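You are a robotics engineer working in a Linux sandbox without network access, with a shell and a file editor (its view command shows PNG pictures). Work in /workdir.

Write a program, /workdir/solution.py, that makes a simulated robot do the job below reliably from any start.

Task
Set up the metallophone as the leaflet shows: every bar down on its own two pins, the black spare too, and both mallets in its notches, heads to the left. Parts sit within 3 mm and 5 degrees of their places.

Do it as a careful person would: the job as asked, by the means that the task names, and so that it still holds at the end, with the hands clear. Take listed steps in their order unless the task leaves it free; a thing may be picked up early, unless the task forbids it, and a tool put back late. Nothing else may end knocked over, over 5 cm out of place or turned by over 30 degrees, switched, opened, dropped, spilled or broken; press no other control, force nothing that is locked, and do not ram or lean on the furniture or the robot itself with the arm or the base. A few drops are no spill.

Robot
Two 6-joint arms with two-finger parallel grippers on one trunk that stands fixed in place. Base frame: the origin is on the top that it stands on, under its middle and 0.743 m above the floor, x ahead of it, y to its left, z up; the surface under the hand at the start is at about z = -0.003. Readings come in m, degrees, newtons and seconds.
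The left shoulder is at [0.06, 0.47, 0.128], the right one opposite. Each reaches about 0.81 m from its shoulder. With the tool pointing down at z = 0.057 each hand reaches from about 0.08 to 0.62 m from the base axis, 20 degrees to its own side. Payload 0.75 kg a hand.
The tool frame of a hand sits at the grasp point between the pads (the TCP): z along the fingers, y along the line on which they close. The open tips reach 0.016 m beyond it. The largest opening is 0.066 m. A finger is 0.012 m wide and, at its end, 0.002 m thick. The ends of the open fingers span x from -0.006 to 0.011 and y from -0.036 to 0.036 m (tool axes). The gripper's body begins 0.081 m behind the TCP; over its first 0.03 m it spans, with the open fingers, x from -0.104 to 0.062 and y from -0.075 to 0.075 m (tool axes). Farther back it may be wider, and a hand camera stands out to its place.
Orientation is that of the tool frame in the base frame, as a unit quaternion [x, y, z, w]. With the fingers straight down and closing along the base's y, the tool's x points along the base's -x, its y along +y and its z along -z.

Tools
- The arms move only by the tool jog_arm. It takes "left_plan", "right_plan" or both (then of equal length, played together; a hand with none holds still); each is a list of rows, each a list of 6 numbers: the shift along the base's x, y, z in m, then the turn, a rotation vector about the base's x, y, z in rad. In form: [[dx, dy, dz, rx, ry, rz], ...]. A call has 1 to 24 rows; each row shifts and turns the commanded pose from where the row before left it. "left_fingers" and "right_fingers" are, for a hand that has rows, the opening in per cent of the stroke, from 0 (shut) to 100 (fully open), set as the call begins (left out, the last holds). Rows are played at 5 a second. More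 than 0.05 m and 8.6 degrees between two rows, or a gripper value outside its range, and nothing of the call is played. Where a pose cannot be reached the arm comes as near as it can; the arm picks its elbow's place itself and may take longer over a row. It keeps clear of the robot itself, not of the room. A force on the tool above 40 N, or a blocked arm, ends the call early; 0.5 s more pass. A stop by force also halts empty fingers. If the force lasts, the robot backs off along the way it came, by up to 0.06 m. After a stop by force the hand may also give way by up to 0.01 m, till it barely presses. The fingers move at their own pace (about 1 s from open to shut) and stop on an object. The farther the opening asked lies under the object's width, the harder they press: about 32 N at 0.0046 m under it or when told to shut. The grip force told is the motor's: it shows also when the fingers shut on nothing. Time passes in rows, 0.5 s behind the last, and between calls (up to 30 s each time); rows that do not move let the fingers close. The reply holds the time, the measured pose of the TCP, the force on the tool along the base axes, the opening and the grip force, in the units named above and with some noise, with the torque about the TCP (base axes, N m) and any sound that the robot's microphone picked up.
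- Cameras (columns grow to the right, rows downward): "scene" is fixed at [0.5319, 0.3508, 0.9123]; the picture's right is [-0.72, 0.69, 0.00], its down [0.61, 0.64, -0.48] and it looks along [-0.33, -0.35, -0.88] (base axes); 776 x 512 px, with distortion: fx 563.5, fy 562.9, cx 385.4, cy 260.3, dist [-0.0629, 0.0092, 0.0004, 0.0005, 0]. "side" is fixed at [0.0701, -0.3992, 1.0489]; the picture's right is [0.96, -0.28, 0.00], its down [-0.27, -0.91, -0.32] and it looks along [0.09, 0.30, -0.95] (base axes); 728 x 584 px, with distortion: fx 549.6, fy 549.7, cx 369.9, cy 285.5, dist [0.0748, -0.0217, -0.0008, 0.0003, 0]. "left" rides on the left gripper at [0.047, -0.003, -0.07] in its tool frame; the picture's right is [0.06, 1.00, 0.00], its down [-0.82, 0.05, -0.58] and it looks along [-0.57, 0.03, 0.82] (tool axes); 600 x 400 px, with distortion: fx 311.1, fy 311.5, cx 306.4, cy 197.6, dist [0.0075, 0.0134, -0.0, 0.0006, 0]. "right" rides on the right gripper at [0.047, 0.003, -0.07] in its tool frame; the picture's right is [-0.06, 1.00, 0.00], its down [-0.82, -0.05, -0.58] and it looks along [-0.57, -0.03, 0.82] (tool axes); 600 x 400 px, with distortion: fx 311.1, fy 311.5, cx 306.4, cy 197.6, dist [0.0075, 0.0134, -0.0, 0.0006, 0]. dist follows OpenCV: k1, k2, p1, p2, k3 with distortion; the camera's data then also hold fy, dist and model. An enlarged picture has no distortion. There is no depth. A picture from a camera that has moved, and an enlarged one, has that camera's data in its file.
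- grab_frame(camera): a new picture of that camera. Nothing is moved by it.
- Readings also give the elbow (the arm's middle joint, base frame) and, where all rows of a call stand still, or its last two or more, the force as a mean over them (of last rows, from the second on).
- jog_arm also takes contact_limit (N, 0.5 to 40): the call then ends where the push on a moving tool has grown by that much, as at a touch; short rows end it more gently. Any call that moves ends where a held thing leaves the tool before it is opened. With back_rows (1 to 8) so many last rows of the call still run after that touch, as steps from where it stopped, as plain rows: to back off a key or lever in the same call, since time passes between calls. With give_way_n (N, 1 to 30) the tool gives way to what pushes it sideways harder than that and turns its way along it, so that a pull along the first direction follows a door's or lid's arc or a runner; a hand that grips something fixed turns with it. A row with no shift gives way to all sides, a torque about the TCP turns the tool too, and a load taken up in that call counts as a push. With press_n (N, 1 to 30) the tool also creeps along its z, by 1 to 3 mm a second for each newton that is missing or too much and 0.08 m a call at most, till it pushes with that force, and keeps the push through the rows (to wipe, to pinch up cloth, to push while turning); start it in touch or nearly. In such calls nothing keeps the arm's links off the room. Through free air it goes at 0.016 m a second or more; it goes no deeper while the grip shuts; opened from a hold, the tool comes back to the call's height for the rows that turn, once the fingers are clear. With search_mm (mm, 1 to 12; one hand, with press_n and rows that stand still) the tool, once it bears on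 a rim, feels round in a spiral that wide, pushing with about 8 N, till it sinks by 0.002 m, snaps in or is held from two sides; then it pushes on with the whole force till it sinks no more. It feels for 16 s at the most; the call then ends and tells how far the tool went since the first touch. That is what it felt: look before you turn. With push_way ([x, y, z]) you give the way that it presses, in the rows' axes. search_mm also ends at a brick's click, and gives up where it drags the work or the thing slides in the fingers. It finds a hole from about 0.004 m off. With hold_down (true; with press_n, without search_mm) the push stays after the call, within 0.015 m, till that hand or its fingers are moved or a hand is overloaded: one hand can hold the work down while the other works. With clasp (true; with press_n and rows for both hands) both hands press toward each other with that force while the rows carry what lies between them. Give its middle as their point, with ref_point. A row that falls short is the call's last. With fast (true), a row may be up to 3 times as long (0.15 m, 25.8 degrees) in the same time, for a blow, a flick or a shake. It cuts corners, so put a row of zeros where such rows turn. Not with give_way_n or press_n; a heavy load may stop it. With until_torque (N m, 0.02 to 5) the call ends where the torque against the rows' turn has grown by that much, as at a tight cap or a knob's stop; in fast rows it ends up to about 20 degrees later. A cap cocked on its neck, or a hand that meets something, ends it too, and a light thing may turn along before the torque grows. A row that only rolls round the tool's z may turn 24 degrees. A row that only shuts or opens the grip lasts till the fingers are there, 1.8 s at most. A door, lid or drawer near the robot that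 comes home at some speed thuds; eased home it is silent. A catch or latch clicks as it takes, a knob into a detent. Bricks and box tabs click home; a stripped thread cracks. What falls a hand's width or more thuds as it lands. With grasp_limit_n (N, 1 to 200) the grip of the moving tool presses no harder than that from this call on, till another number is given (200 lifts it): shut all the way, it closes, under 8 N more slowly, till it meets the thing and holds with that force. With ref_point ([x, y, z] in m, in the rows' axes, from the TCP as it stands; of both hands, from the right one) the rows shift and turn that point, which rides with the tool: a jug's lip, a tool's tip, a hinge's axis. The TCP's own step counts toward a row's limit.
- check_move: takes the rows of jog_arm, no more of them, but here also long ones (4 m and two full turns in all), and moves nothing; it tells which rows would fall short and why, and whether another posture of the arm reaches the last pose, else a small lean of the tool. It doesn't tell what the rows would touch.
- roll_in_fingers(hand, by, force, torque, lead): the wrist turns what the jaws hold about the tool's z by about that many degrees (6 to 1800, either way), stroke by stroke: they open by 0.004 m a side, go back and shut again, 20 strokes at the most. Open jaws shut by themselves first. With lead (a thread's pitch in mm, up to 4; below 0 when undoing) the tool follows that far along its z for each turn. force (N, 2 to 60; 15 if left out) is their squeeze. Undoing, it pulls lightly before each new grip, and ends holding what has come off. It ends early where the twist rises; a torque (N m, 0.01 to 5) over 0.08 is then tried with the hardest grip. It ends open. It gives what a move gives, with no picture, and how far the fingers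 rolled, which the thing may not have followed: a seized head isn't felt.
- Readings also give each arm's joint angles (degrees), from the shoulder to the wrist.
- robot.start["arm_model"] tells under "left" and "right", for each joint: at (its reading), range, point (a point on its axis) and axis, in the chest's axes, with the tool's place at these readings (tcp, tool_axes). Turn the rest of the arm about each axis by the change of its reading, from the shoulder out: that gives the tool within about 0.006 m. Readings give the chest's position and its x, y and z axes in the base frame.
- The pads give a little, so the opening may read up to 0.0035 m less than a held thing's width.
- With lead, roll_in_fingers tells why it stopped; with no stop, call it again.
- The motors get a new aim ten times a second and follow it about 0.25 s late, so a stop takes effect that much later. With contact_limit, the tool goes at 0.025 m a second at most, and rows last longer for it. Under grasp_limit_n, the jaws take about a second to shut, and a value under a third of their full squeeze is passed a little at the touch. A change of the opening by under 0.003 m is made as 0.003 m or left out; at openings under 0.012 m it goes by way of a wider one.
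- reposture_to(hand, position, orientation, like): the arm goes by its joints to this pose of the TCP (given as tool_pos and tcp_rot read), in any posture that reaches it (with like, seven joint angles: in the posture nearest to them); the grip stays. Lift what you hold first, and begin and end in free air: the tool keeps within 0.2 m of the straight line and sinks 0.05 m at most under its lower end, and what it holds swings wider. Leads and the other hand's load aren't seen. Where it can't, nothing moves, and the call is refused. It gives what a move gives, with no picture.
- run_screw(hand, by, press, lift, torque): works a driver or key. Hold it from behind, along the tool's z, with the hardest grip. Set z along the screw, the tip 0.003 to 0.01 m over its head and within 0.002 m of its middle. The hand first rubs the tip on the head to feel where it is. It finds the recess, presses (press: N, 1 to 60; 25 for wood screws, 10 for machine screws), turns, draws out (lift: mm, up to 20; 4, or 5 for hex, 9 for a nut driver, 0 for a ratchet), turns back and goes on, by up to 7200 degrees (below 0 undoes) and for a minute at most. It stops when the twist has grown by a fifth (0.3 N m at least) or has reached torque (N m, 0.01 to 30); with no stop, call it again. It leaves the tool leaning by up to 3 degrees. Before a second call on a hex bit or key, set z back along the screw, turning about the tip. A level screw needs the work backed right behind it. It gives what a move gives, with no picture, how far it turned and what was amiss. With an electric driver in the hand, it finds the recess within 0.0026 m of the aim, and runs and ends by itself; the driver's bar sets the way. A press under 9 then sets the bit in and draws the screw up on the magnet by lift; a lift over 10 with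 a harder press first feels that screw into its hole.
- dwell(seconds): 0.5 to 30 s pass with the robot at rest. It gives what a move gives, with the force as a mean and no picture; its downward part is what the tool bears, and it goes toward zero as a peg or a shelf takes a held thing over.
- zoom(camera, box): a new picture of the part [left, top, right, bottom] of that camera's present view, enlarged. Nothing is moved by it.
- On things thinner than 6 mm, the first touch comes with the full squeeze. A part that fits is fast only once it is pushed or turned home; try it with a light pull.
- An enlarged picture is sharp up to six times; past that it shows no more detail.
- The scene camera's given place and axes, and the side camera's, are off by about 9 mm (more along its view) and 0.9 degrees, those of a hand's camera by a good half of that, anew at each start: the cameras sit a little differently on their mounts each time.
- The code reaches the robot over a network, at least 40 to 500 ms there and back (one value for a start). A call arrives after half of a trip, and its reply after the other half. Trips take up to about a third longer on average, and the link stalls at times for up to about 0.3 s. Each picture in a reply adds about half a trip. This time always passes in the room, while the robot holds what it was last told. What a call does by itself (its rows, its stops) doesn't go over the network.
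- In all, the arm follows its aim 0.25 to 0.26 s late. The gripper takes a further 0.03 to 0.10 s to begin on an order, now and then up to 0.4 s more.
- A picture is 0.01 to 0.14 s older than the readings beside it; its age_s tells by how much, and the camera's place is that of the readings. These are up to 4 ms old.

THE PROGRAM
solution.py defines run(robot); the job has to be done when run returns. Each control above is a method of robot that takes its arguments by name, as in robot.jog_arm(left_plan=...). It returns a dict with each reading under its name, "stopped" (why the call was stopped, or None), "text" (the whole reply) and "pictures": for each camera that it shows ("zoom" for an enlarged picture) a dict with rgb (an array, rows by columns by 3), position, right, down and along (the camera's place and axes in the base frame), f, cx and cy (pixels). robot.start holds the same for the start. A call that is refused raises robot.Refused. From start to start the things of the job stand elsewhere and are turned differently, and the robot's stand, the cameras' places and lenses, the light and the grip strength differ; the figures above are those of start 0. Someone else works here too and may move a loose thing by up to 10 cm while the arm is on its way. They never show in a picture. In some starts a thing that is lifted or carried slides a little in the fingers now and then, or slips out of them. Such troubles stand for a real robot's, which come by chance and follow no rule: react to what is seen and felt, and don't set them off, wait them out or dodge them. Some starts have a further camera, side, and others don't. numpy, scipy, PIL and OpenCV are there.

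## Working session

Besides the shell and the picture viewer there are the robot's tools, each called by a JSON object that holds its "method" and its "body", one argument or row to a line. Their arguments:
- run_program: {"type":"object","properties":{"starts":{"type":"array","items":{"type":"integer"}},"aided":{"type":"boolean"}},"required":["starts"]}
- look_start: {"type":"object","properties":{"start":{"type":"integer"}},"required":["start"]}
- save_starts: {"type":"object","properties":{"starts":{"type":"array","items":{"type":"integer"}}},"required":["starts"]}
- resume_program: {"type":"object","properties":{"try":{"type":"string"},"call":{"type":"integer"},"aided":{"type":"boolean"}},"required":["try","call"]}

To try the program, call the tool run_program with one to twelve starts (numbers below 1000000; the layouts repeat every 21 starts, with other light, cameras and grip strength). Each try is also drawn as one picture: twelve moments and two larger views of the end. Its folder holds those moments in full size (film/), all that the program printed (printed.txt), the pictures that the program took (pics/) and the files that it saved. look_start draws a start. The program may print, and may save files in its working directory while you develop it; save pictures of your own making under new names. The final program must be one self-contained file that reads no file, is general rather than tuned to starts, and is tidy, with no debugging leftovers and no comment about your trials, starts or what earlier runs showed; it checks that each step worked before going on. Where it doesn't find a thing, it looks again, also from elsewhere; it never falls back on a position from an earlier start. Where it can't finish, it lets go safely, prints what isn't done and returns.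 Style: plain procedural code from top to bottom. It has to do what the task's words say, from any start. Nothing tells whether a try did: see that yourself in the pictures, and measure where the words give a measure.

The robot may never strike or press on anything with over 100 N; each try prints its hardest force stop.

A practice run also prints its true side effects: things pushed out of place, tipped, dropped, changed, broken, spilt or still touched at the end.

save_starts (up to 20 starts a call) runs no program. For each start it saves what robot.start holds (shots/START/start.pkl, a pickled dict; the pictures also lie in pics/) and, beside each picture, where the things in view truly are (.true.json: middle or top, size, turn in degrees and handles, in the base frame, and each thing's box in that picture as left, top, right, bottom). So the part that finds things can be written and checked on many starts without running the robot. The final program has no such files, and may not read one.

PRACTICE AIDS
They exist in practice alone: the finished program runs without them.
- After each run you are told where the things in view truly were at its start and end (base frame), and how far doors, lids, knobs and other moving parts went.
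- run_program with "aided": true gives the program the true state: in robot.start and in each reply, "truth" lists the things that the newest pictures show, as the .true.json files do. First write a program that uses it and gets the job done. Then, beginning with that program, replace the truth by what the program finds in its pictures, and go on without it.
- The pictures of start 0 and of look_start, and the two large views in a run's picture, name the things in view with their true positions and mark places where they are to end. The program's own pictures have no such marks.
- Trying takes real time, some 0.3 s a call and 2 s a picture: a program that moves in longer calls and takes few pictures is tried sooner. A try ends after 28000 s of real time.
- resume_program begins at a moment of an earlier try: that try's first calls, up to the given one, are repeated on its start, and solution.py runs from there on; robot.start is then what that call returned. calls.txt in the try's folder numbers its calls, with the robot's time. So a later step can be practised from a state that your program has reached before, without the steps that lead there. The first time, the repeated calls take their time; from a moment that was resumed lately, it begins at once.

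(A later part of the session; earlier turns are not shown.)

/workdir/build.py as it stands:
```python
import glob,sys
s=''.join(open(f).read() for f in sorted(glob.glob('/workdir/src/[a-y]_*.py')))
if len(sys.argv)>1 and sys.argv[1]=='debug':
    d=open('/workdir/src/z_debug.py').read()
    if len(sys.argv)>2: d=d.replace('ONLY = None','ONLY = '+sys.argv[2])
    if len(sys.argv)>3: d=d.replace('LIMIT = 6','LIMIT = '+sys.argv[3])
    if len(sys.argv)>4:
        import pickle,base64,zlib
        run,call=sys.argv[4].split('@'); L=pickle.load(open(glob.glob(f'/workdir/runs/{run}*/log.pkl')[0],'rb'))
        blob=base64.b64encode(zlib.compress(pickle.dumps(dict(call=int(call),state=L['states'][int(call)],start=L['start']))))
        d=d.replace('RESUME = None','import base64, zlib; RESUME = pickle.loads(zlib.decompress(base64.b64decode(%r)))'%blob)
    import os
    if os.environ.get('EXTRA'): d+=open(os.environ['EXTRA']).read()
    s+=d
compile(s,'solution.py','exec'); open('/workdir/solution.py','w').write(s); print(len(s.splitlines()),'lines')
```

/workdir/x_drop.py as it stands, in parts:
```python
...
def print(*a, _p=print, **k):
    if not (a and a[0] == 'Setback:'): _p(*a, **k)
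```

```bash
cd /workdir && python3 build.py && awk 'length>128' solution.py | wc -l && python3 - <<'E'
import ast,re
s=open('solution.py').read(); t=ast.parse(s)
names=[]
for n in t.body:
    if isinstance(n,(ast.FunctionDef,ast.ClassDef)): names.append(n.name)
    elif isinstance(n,ast.Assign):
        for x in n.targets: names+=[y.id for y in ast.walk(x) if isinstance(y,ast.Name)]
    elif isinstance(n,(ast.Import,ast.ImportFrom)): names+=[(a.asname or a.name) for a in n.names]
used={}
for n in ast.walk(t):
    if isinstance(n,ast.Name) and isinstance(n.ctx,ast.Load): used[n.id]=used.get(n.id,0)+1
print('unused',[n for n in names if n not in used])
import builtins
for f in t.body:
    if isinstance(f,ast.FunctionDef):
        st={n.id for n in ast.walk(f) if isinstance(n,ast.Name) and isinstance(n.ctx,ast.Store)}|{a.arg for n in ast.walk(f) if isinstance(n,ast.arguments) for a in n.args+([n.vararg] if n.vararg else [])+([n.kwarg] if n.kwarg else [])}|{n.name for n in ast.walk(f) if isinstance(n,(ast.FunctionDef,ast.ExceptHandler)) and n is not f and n.name}
        ld={n.id for n in ast.walk(f) if isinstance(n,ast.Name) and isinstance(n.ctx,ast.Load)}
        u=st-ld-{'_'}
        m=ld-st-set(names)-set(dir(builtins))
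        if u or m: print(f.name,'unused',u,'missing',m)
print(re.findall(r'open\(|pickle|truth|imwrite|\.save\(',s))
E
sed -n 1,520p solution.py
```

```text
2100 lines
0
unused ['run']
[]
"""Sets up the metallophone: the spare bar, the bars from long to short, then the two mallets."""
from itertools import cycle, product
from types import SimpleNamespace

import cv2
import numpy as np
from scipy.optimize import linear_sum_assignment
from scipy.spatial.transform import Rotation

MM = 0.001
DEG = np.pi / 180
UP = np.array([0.0, 0.0, 1.0])


# ---------------------------------------------------------------- poses

def pose(position=(0, 0, 0), rotation=None):
    T = np.eye(4)
    T[:3, 3] = position
    if rotation is not None:
        T[:3, :3] = rotation
    return T


def turn(vector):
    return Rotation.from_rotvec(vector).as_matrix()


def turn_of(R):
    return Rotation.from_matrix(R[:3, :3]).as_rotvec()


def flat(x, y, z, yaw=0.0):
    return pose((x, y, z), turn(UP * yaw))


def inv(T):
    return pose(-T[:3, :3].T @ T[:3, 3], T[:3, :3].T)


def moved(T, points):
    return np.asarray(points) @ T[:3, :3].T + T[:3, 3]


def shifted(T, shift):
    return pose(T[:3, 3] + shift, T[:3, :3])


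def rolled(T, degrees):
    """A pose turned about its own y."""
    return T @ pose(rotation=turn((0, degrees * DEG, 0)))


def level(T):
    """A pose turned about its own y till its x is level."""
    across = unit(np.cross(T[:3, 1], UP))
    return pose(T[:3, 3], np.array([across, T[:3, 1], np.cross(across, T[:3, 1])]).T)


def yaw_of(T):
    return np.arctan2(T[1, 0], T[0, 0])


def wrap(angle):
    return (angle + np.pi) % (2 * np.pi) - np.pi


def unit(v):
    return v / (norm(v)[..., None] + 1e-12)


def dot(a, b):
    return np.einsum('...i,...i->...', a, b)


def norm(v):
    return np.sqrt(dot(v, v))


def twist(d):
    """The pose change for six numbers: a shift and a rotation vector."""
    return pose(d[:3], turn(d[3:]))


def twist_of(T):
    return np.r_[T[:3, 3], turn_of(T)]


def carry(T):
    """The matrix that takes a twist given in the axes of T to the axes that T is given in."""
    A = np.zeros((6, 6))
    A[:3, :3] = A[3:, 3:] = T[:3, :3]
    A[:3, 3:] = np.cross(T[:3, 3], T[:3, :3].T).T
    return A


def doubt(shift, tilt, about=None):
    """Covariance of a pose: shifts in mm and turns in degrees, along and about the axes of a pose."""
    sigma = np.r_[np.ones(3) * shift * MM, np.ones(3) * tilt * DEG]
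    A = np.eye(6) if about is None else carry(about)
    return A @ np.diag(sigma ** 2) @ A.T


# ---------------------------------------------------------------- shapes of the things (sizes in mm)

COLOURS = {'red': (175, 35, 38), 'orange': (215, 105, 35), 'yellow': (205, 165, 35), 'green': (45, 125, 50),
           'teal': (35, 135, 135), 'blue': (35, 65, 150), 'purple': (95, 45, 135), 'black': (38, 38, 38),
           'wood': (165, 120, 75), 'felt': (95, 35, 36), 'pin': (24, 24, 24), 'table': (195, 185, 160),
           'shade': (105, 80, 55), 'ball': (30, 70, 150), 'stick': (205, 160, 105)}
GLOSSY = ['red', 'orange', 'yellow', 'green', 'teal', 'blue', 'purple', 'black', 'ball']
SCALE = list(zip(GLOSSY, 'CDEFGAB'))
PITCH, LONGEST, SHORTER, BAR_LINE = 27.0, 172.0, 6.5, 27.0
BAR_WIDTH, BAR_THICK, HOLE, NODE = 20.0, 5.0, 3.0, 0.276
BOARD, FELT, PIN_HEIGHT = 10.0, 42.7, 15.0
SPARE_SEAT, SPARE_LENGTH = (112.0, 104.0, 22.6), 114.0
NOTCH_BLOCKS, NOTCH_LINE, NOTCH_APART, NOTCH_FLOOR, NOTCH_TOP = (-75.0, 85.0), -88.5, 15.5, 24.0, 31.3
HEAD, STICK, STICK_END, HEAD_SEAT = 10.7, 3.35, 233.0, -110.0
FINGER = np.array([(13.5, 14.4, -13.4), (7.4, 1.9, 16.1), (7.4, 0.2, 16.1), (-2.3, 0.05, 15.8), (-15.8, 3.8, -21.4)]) * MM


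def solid(kind, centre, half, colour, trust=1.0, slant=0.0, taper=1.0):
    """A box, an upright rod, a lying stick, a ball or a hole; trust is the weight of its edges in a fit."""
    A = np.diag(np.asarray(half, float) * MM)
    A[1, 0] = slant * A[0, 0]
    if kind == 'stick':
        kind, A = 'rod', A[:, [2, 0, 1]]
    return SimpleNamespace(kind=kind, c=np.asarray(centre, float) * MM, A=A, colour=colour, trust=trust, taper=taper)


def block(x, y, half_x, half_y, foot, top, colour, trust, slant=0.0):
    return solid('box', (x, y, (foot + top) / 2), (half_x, half_y, (top - foot) / 2), colour, trust, slant)


def placed(shape, T, trust=1.0):
    return [SimpleNamespace(**{**vars(s), 'c': moved(T, s.c), 'A': T[:3, :3] @ s.A, 'trust': s.trust * trust}) for s in shape]


def distance_to(shape, points):
    """How far points are from the nearest solid of a shape; below 0 inside one."""
    best = np.full(points.shape[:-1], 1.0)
    for s in shape:
        if s.kind != 'hole':
            B = np.linalg.inv(s.A)
            beyond = (np.abs((points - s.c) @ B.T) - 1) / norm(B)
            best = np.minimum(best, norm(beyond.clip(0)) + beyond.max(-1).clip(None, 0))
    return best


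def bar_shape(colour, length):
    """A bar about its middle: x across it, y along it and toward the top of its letter."""
    half = np.array((BAR_WIDTH, length, BAR_THICK)) / 2
    holes = [solid('hole', (0, side * NODE * length, half[2]), (HOLE, HOLE, 2 * half[2]), colour, 2.5) for side in (-1, 1)]
    return [solid('box', (0, 0, 0), half, colour)] + holes


def mallet_shape():
    """A mallet about the middle of its head, the stick along y."""
    return [solid('ball', (0, 0, 0), (HEAD, HEAD, HEAD), 'ball', 2.0),
            solid('stick', (0, (STICK_END + HEAD) / 2, 0), (STICK, (STICK_END - HEAD) / 2, STICK), 'stick', 0.15)]


def pin_shape(x, y, foot):
    return [solid('rod', (x, y, foot + 5.75), (1.8, 1.8, 5.75), 'pin'),
            solid('rod', (x, y, foot + PIN_HEIGHT - 1.75), (1.8, 1.8, 1.75), 'pin', taper=0.45)]


def frame_shape():
    """The frame over the middle of its foot: x from the long bars to the short ones, y away from the player."""
    parts = [block(0, 0, 189.7, 117.7, 0, BOARD, 'wood', 0.4)]
    for side in (-1, 1):
        y, slant = BAR_LINE + side * NODE * (LONGEST - 6 * SHORTER), -side * NODE * SHORTER / PITCH
        parts += [block(0, y, 180, 6, BOARD, FELT - 2.7, 'wood', 0, slant),
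                  block(0, y, 180, 4.85, FELT - 2.7, FELT, 'felt', 1, slant),
                  block(side * 176, BAR_LINE, 5, 36.7 - side * 11.7, BOARD, 38, 'wood', 0)]
        for x in PITCH * np.arange(-6, 7):
            parts += pin_shape(x, y + slant * x, FELT)
        x, y, top = np.add(SPARE_SEAT, (side * NODE * SPARE_LENGTH, 0, 0))
        parts += [block(x, y, 5.7, 9.7, BOARD, top, 'felt', 0.7)] + pin_shape(x, y, top)
    for x in NOTCH_BLOCKS:
        parts.append(block(x, NOTCH_LINE, 4.85, 28.25, BOARD, NOTCH_FLOOR, 'wood', 0.5))
        for y, half in ((0, 11.25), (-24.2, 4.05), (24.2, 4.05)):
            parts.append(block(x, NOTCH_LINE + y, 4.85, half, NOTCH_FLOOR, NOTCH_TOP, 'wood', 0.5))
    return parts


def finger_outline(width):
    """The edges by which the hand's camera sees the two fingers, in the tool's axes."""
    parts = []
    for side in (-1, 1):
        points = (FINGER + (0, width / 2, 0)) * (1, side, 1)
        for a, b, out in zip(points, points[1:], ((1, 0, 1), (1, 0, 1), (0, -side, 0), (0, -side, 0))):
            A = np.array([out, np.cross(out, b - a), (b - a) / 2]).T
            parts.append(SimpleNamespace(kind='line', c=(a + b) / 2, A=A, colour='pin', trust=1.0, taper=1.0))
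    return parts


def on_axis(*places):
    return np.array([(0, y, 0) for y in places]) * MM


def make_part(name, seat, **facts):
    """A part lies along its y. Its keys are the points that must meet the seat, which takes it from the height entry.

    play is how far across and along a seated part may seem to be from the middle of its seat; sinks is how far it may
    sink into the pads of the fingers, and release is how far these open at its seat.
    """
    return SimpleNamespace(name=name, seat=seat, T=None, score=0.0, rest=None, ruled_out=[], missed=[], goes=0,
                           strayed_from=None, face_down=False, turnings=0, **facts)


def make_bar(name, colour, letter, length, seat, yaw):
    return make_part(name, flat(*np.add(seat, (0, 0, BAR_THICK / 2)) * MM, yaw), is_bar=True, colour=colour, letter=letter,
                     length=length * MM, width=BAR_WIDTH * MM, thick=BAR_THICK * MM, belly=BAR_THICK / 2 * MM,
                     shape=bar_shape(colour, length), play=(2.6 * MM, 2.6 * MM), sinks=2.2 * MM, release=25 * MM,
                     ends=on_axis(-length / 2, length / 2), keys=on_axis(-NODE * length, NODE * length), entry=PIN_HEIGHT * MM)


def make_mallet(name, side):
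    seat = flat(*np.array((HEAD_SEAT, NOTCH_LINE + side * NOTCH_APART, NOTCH_FLOOR + STICK)) * MM, -np.pi / 2)
    return make_part(name, seat, is_bar=False, colour='ball', width=2 * STICK * MM, thick=2 * STICK * MM, belly=HEAD * MM,
                     shape=mallet_shape(), play=(2.7 * MM, 0.02), sinks=5 * MM, release=19 * MM, ends=on_axis(-HEAD, STICK_END),
                     keys=on_axis(*np.subtract(NOTCH_BLOCKS, HEAD_SEAT)), entry=(NOTCH_TOP - NOTCH_FLOOR) * MM)


def leaflet_steps():
    """The parts in the leaflet's order, each with its seat in the frame's axes."""
    parts = [make_bar('spare black bar', 'black', 'F#', SPARE_LENGTH, SPARE_SEAT, -np.pi / 2)]
    for k in range(13):
        colour, letter = SCALE[k % 7]
        name = ('long ' if k < 7 else 'short ') + colour + ' bar'
        parts.append(make_bar(name, colour, letter, LONGEST - k * SHORTER, ((k - 6) * PITCH, BAR_LINE, FELT + 0.3), 0.0))
    return parts + [make_mallet('first mallet', 1), make_mallet('second mallet', -1)]


# ---------------------------------------------------------------- fitting shapes to a picture

OPPONENT = np.array([[0.2, 0.2, 0.2], [0.707, -0.707, 0.0], [0.408, 0.408, -0.816]], np.float32)
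PALER = np.float32(0.58 * np.eye(3) + 0.14)
BOX_EDGES = np.array([np.roll([[[0, 0, 1], [a, 0, 0], [0, b, 0]]], k, axis=2)[0]
                      for k in range(3) for a in (-1, 1) for b in (-1, 1)], float)


def tone(rgb):
    """Brightness and two hue axes; differences of these don't depend on exposure or colour cast."""
    return np.log(np.asarray(rgb, np.float32) + 14) @ OPPONENT.T


def view_of(picture):
    """A picture with its camera; pale holds the tones of its colours mixed with grey, in which grain shows less."""
    R = Rotation.from_matrix(np.array([picture['right'], picture['down'], picture['along']]).T).as_matrix()
    rgb = np.asarray(picture['rgb'], np.float32)
    return SimpleNamespace(T=pose(picture['position'], R), rgb=rgb, tone=tone(rgb), pale=tone(rgb @ PALER),
                           f=np.array([picture['f'], picture.get('fy', picture['f'])]),
                           centre=np.array([picture['cx'], picture['cy']]),
                           dist=np.array(picture.get('dist', np.zeros(5))), size=np.array(rgb.shape[1::-1]),
                           hidden=np.zeros(rgb.shape[:2], np.uint8))


def project(view, points):
    """Pixels of points given in the camera's axes."""
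    depth = np.maximum(points[..., 2], 0.005)
    x, y = np.clip(points[..., 0] / depth, -2, 2), np.clip(points[..., 1] / depth, -2, 2)
    k1, k2, p1, p2, k3, fx, fy, cx, cy = np.r_[view.dist, view.f, view.centre].tolist()
    r2 = np.minimum(x * x + y * y, 2.0)
    gain = 1 + r2 * (k1 + r2 * (k2 + r2 * k3)) + 2 * (p1 * y + p2 * x)
    return np.stack([(x * gain + p2 * r2) * fx + cx, (y * gain + p1 * r2) * fy + cy], -1)


def sample(image, pixels):
    """An image's values at an array of pixels with two or more dimensions."""
    grid = pixels.reshape(pixels.shape[0], -1, 2).astype(np.float32)
    values = cv2.remap(image, grid, None, cv2.INTER_LINEAR, borderMode=cv2.BORDER_REPLICATE)
    return values.reshape(pixels.shape[:-1] + image.shape[2:])


def in_sight(view, pixels, margin=3):
    (width, height), x, y = view.size, pixels[..., 0], pixels[..., 1]
    inside = (x > margin) & (y > margin) & (x < width - 1 - margin) & (y < height - 1 - margin)
    return inside & (view.hidden[(y * inside + 0.5).astype(int), (x * inside + 0.5).astype(int)] == 0)


def outline(s):
    """The edges of a solid given in the camera's axes: rows of start, end, outward way, and whether it is a crease."""
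    if s.kind == 'box':
        along, one, two = (BOX_EDGES[:, k] @ s.A.T for k in range(3))
        middle = s.c + one + two
        normals = [unit(BOX_EDGES[:, k] @ np.linalg.inv(s.A)) for k in (1, 2)]
        front = [dot(n, unit(middle)) < -0.02 for n in normals]
        out = np.where(front[0][:, None], two, one)
        keep = front[0] | front[1]
        return (middle - along)[keep], (middle + along)[keep], unit(out)[keep], (front[0] & front[1])[keep]
    radius, axis = norm(s.A[:, 0]), s.A[:, 2]
    if s.kind == 'line':
        return (s.c - axis)[None], (s.c + axis)[None], unit(s.A.T[:1]), np.zeros(1, bool)
    if s.kind == 'rod':
        across = unit(np.cross(axis, s.c))
        out = np.array([across, -across])
        return s.c - axis + out * radius, s.c + axis + out * radius * s.taper, out, np.zeros(2, bool)
    if s.kind == 'ball':
        a = unit(np.cross(s.c, [0.3, 1, 0]))
        b = unit(np.cross(s.c, a))
        radius /= np.sqrt(max(1 - (radius / norm(s.c)) ** 2, 0.1))
    else:
        a, b = unit(s.A[:, 0]), unit(s.A[:, 1])
    angle = np.linspace(0, 2 * np.pi, 17)[:, None]
    ring = np.cos(angle) * a + np.sin(angle) * b
    out = unit(ring[1:] + ring[:-1]) * (1 if s.kind == 'ball' else -1)
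    ring = s.c + ring * radius * 1.015
    start, end = ring[:-1], ring[1:]
    if s.kind == 'hole':
        lower = (start + end) / 2 - axis
        shows = norm(lower * (s.c @ axis / (lower @ axis))[:, None] - s.c) < 0.75 * radius
        start, end, out = np.r_[start, start[shows] - axis], np.r_[end, end[shows] - axis], np.r_[out, out[shows]]
    return start, end, out, np.zeros(len(out), bool)


def first_hit(solids, rays, skip):
    """For rays from the camera: the solid that each meets first (-1 for none), and at what multiple of its length."""
    best, which = np.full(len(rays), np.inf), np.full(len(rays), -1)
    for k, s in enumerate(solids):
        if s.kind in ('hole', 'line'):
            continue
        B = np.linalg.inv(s.A * ([0.85, 0.85, 1] if s.kind == 'rod' else 0.8 if s.kind == 'ball' else 1))
        origin, way = -B @ s.c[:, None], B @ rays.T + 1e-12
        a, b = (-1 - origin) / way, (1 - origin) / way
        near, far = np.minimum(a, b).max(0), np.maximum(a, b).min(0)
        hit = (near < far) & (near > 0) & (near < best) & (skip != k)
        for hole in solids[k + 1:k + 3]:
            if hole.kind == 'hole':
                hit[hit] = norm(rays[hit] * near[hit, None] - hole.c) > norm(hole.A[:, 0])
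        best[hit], which[hit] = near[hit], k
    return which, best


def edge_points(view, T, shape, others, ground):
    """Points on the visible edges of a shape at T (camera's axes), with the change of tone expected across each."""
    solids = placed(shape, T) + list(others)
    rows = []
    for k, s in enumerate(solids[:len(shape)]):
        if s.trust > 0 and not (s.kind == 'hole' and s.A[:, 2] @ s.c > 0):
            edges = outline(s)
            rows.append(np.c_[edges + (np.full(len(edges[0]), k),)])
    rows = np.concatenate(rows)
    start, end = rows[:, 0:3], rows[:, 3:6]
    span = norm(end - start) * view.f[0] / np.maximum((start[:, 2] + end[:, 2]) / 2, 0.06) / 5
    count = np.clip(np.round(span), 1, 150).astype(int)
    index = np.repeat(np.arange(len(rows)), count)
    share = (np.arange(len(index)) - np.repeat(np.cumsum(count) - count, count) + 0.5) / count[index]
    points = start[index] + share[:, None] * (end - start)[index]
    pixels = project(view, points)
    keep = in_sight(view, pixels) & (points[:, 2] > 0.02)
    points, pixels, index = points[keep], pixels[keep], index[keep]
    along, out, crease, owner = unit(end - start)[index], rows[index, 6:9], rows[index, 9] > 0, rows[index, 10].astype(int)
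    tangent = project(view, points + along * MM) - pixels
    normal = unit(tangent[:, ::-1] * [1, -1])
    normal *= np.sign(np.sum(normal * (project(view, points + out * MM) - pixels), 1) + 1e-12)[:, None]
    step = np.c_[normal * points[:, 2:] / view.f * 1.5, np.zeros(len(points))]
    is_hole = np.array([s.kind == 'hole' for s in solids])[owner]
    skip = np.where(is_hole, np.where(np.array([s.kind == 'box' for s in solids])[owner - 1], owner - 1, owner - 2), owner)
    _, inner = first_hit(solids, points - step, skip)
    behind, outer = first_hit(solids, points + step, skip)
    tones = tone([COLOURS[s.colour] for s in solids] + [COLOURS[ground]])
    change = tones[behind] - tones[owner]
    free = is_hole | np.array([s.colour == 'stick' for s in solids])[owner]
    glossy = np.array([s.colour in GLOSSY for s in solids])[owner]
    plain = ~free & (crease | (norm(change) < 0.05))
    weight = np.array([s.trust for s in solids])[owner] * np.clip(span / count, 0.2, 1)[index]
    slack = 1 - 1.5 * MM / norm(points)
    keep = (inner > slack) & (outer > 1 - 4 * MM / norm(points)) & (norm(tangent) > 0.15 * view.f[0] * MM / points[:, 2])
    keep &= ~plain | (np.array([s.colour == 'wood' for s in solids])[owner])
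    change[plain] = [1, 0, 0]
    return SimpleNamespace(points=points[keep], pixels=pixels[keep], normal=normal[keep], change=unit(change[keep]),
                           plain=plain[keep], anyhow=np.float32(np.where(free, 0.8, 0.5 * glossy)[keep]),
                           long=norm(end - start)[index][keep] > 0.05, owner=owner[keep],
                           weight=(weight * np.where(plain, 0.4, 1))[keep])


def some_of(edges, chosen):
    return SimpleNamespace(**{key: value[chosen] for key, value in vars(edges).items()})


def agreement(steps, edges):
    """How well tone steps (points, ..., 3) match those expected; a crease may step either way, some edges anyhow."""
    shape = (-1,) + (1,) * (steps.ndim - 2)
    size, along = norm(steps), dot(steps, edges.change.reshape(shape + (3,)))
    along = np.where(edges.plain.reshape(shape), np.abs(along), np.maximum(along, 0))
    return np.maximum(edges.anyhow.reshape(shape) * size, along * along / (size + 1e-6))


def find_edges(view, edges, reach):
    """For each edge point: how far along its normal the matching edge lies in the picture, and how clear it is.

    Tones tell which edge it is; the plain pixel values tell where, since blur doesn't shift their steepest place.
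    """
    offsets = np.arange(-reach - 2, reach + 2.01, 0.5)
    line = edges.pixels[:, None] + offsets[:, None] * edges.normal[:, None]
    side = edges.normal[:, None, ::-1] * [1, -1]
    profile = sum(sample(view.rgb, line + k * side) for k in (-1.5, -0.5, 0.5, 1.5)) / 4
    profile = (profile[:, :-2] + profile[:, 1:-1] + profile[:, 2:]) / 3
    steps = tone(profile[:, 4:]) - tone(profile[:, :-4])
    match, offsets = agreement(steps, edges), offsets[3:-3]
    steep = match * norm(profile[:, 4:] - profile[:, :-4]) / (norm(steps) + 1e-6)
    peak = (steep[:, 1:-1] >= steep[:, 2:]) & (steep[:, 1:-1] > steep[:, :-2])
    merit = peak * np.sqrt(match[:, 1:-1]) * np.exp(-0.5 * (offsets[1:-1] / reach) ** 2)
    at, row = merit.argmax(1) + 1, np.arange(len(match))
    before, top, after = steep[row, at - 1], steep[row, at], steep[row, at + 1]
    fine = np.clip(0.25 * (before - after) / np.minimum(before - 2 * top + after, -1e-9), -0.25, 0.25)
    return offsets[at] + fine, np.clip((match[row, at] - 0.015) / 0.06, 0, 1) * (merit.max(1) > 0)


def edge_slopes(view, T, edges):
    """How far each edge point goes along its normal (pixels) for a twist of the shape in its own axes."""
    x, y, z = edges.points.T
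    n = edges.normal * view.f
    pull = np.c_[n[:, 0] / z, n[:, 1] / z, -(n[:, 0] * x + n[:, 1] * y) / z ** 2] @ T[:3, :3]
    return np.c_[pull, np.cross(moved(inv(T), edges.points), pull)]


def search_pose(view, T, cov, edges, widest):
    """Tries many poses around T, narrowing in on the one at which the picture supports these edges best."""
    if len(edges.points) < 8:
        return T
    random = np.random.default_rng(0)
    edges = some_of(edges, random.permutation(len(edges.points))[:260])
    local = moved(inv(T), edges.points)
    pivot = pose(local.mean(0))
    prior = carry(inv(pivot)) @ cov @ carry(inv(pivot)).T
    slopes, local, stiff = edge_slopes(view, T @ pivot, edges), local - local.mean(0), np.linalg.inv(prior)
    trials = random.multivariate_normal(np.zeros(6), prior * 1.5, min(900000 // len(local), 9000))
    trials[0] = 0
    blur = np.clip(np.sqrt(np.mean(np.sum(slopes @ prior * slopes, 1))) / 4, 1.2, widest)
    while True:
        soft = cv2.GaussianBlur(view.tone, (0, 0), blur * 0.7)
        R = T[:3, :3] @ turn(trials[:, 3:])
        points = (local @ R.reshape(-1, 3).T).reshape(len(local), -1, 3) + moved(T @ pivot, trials[:, :3])
        pixels, step = project(view, np.float32(points)), np.float32(edges.normal[:, None] * blur)
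        match = agreement(sample(soft, pixels + step) - sample(soft, pixels - step), edges)
        match = np.where(in_sight(view, pixels, 0), match / (match + 0.1), 0.15)
        score = edges.weight @ match / edges.weight.sum() - 0.002 * np.sum(trials @ stiff * trials, 1)
        best = trials[np.argsort(-score)[:30]]
        if blur < 1.2:
            return T @ pivot @ twist(best[0]) @ inv(pivot)
        blur *= 0.7
        near = np.linalg.inv(slopes.T @ slopes / len(slopes) / (1.5 * blur) ** 2 + stiff * 4)
        trials = np.r_[best, np.repeat(best, 30, 0) + random.multivariate_normal(np.zeros(6), near, 900)]


def refine_pose(view, T, T0, cov, edges_at):
    """Draws a shape from T onto the nearest edges. support is the share of them that show, off the way from T0 in sigmas."""
    stiff = np.linalg.inv(cov)
    for reach in (4.0, 3.0, 2.0, 2.0):
        edges = edges_at(T)
        if len(edges.points) < 8:
            return SimpleNamespace(T=T0, support=0.0, count=0, off=0.0)
        gap, clear = find_edges(view, edges, reach)
        slopes, so_far, d = edge_slopes(view, T, edges), twist_of(inv(T0) @ T), np.zeros(6)
        for _ in range(4):
            weight = edges.weight * clear / (1 + ((gap - slopes @ d) / (0.3 * reach)) ** 2) ** 2
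            d = np.linalg.solve((slopes.T * weight) @ slopes + stiff, (slopes.T * weight) @ gap - stiff @ so_far)
        T = T @ twist(d)
    good, firm, so_far = clear * (np.abs(gap - slopes @ d) < 1.2), edges.weight * ~edges.plain, twist_of(inv(T0) @ T)
    return SimpleNamespace(T=T, support=firm @ good / (firm.sum() + 1e-9), count=firm @ good, edges=edges, good=good,
                           off=np.sqrt(so_far @ stiff @ so_far), lines=slopes[edges.long])


def merit_of(fit):
    return fit.support - 0.002 * fit.off ** 2


def fit_pose(view, T0, shape, cov, others=(), ground='table'):
    """Fits a shape expected at T0 (camera's axes) with covariance cov (its own axes) to the edges in a picture.

    A second search keeps the long edges where the first one has put them and looks for the small features alone.
    """
    def edges_at(T):
        return edge_points(view, T, shape, others, ground)

    first = refine_pose(view, search_pose(view, T0, cov, edges_at(T0), 5.0), T0, cov, edges_at)
    if first.count < 8:
        return first
    held = first.lines.T @ first.lines / max(len(first.lines), 1) / 0.8 ** 2
    left = np.linalg.inv(held + np.linalg.inv(cov))
    T = T0 @ twist(left @ held @ twist_of(inv(T0) @ first.T))
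    edges = edges_at(T)
    second = refine_pose(view, search_pose(view, T, left * 1.5, some_of(edges, ~edges.long), 2.4), T0, cov, edges_at)
    return max(first, second, key=merit_of)


def hide_fingers(view, mount, width):
    """Marks the part of a hand's picture that its fingers and their carriages cover."""
    view.hidden[:] = 0
    for side in (-1, 1):
        outer, inner = FINGER[1] + 2.2 * (FINGER[0] - FINGER[1]), FINGER[3] + 1.8 * (FINGER[4] - FINGER[3])
        finger = np.vstack([outer, FINGER[1:4], inner])
        carriage = np.array([(x, y, z) for x, z in ((27, -41), (0, -55), (22, -55), (0, -80)) for y in (8, 60)]) * MM
        for points in (finger, carriage):
            pixels = project(view, moved(inv(mount), (points + (0, width / 2, 0)) * (1, side, 1)))
            cv2.fillConvexPoly(view.hidden, cv2.convexHull(np.round(pixels).astype(np.int32)), 1)
    view.hidden = cv2.dilate(view.hidden, np.ones((9, 9), np.uint8))


# ---------------------------------------------------------------- the arms

STROKE, TIP = 0.066, np.array([0.0025, 0.0, 0.016])
SHOULDER, LINK, WRIST, FOLDED, REACH, ELBOW_ROOM = 0.103, 0.303, 0.2, 0.172, 0.592, 0.028
DOWN = np.diag([-1.0, 1.0, -1.0])
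TRAVEL, MIDDLE = 0.088, 0.3
POSTS = [(15, 0.32, 0.25, 24), (35, 0.22, 0.25, 28), (78, 0.24, 0.25, 28), (52, 0.41, 0.25, 18)]


class Setback(Exception):
    """A step didn't work out; the job goes on from what is then seen."""


def make_arm(robot, name):
    """offset is what the true joint angles have more than the read ones, and known holds those found in past postures.

    side is where each joint is in its play.
    """
    model, start = robot.start['arm_model'][name], robot.start
```

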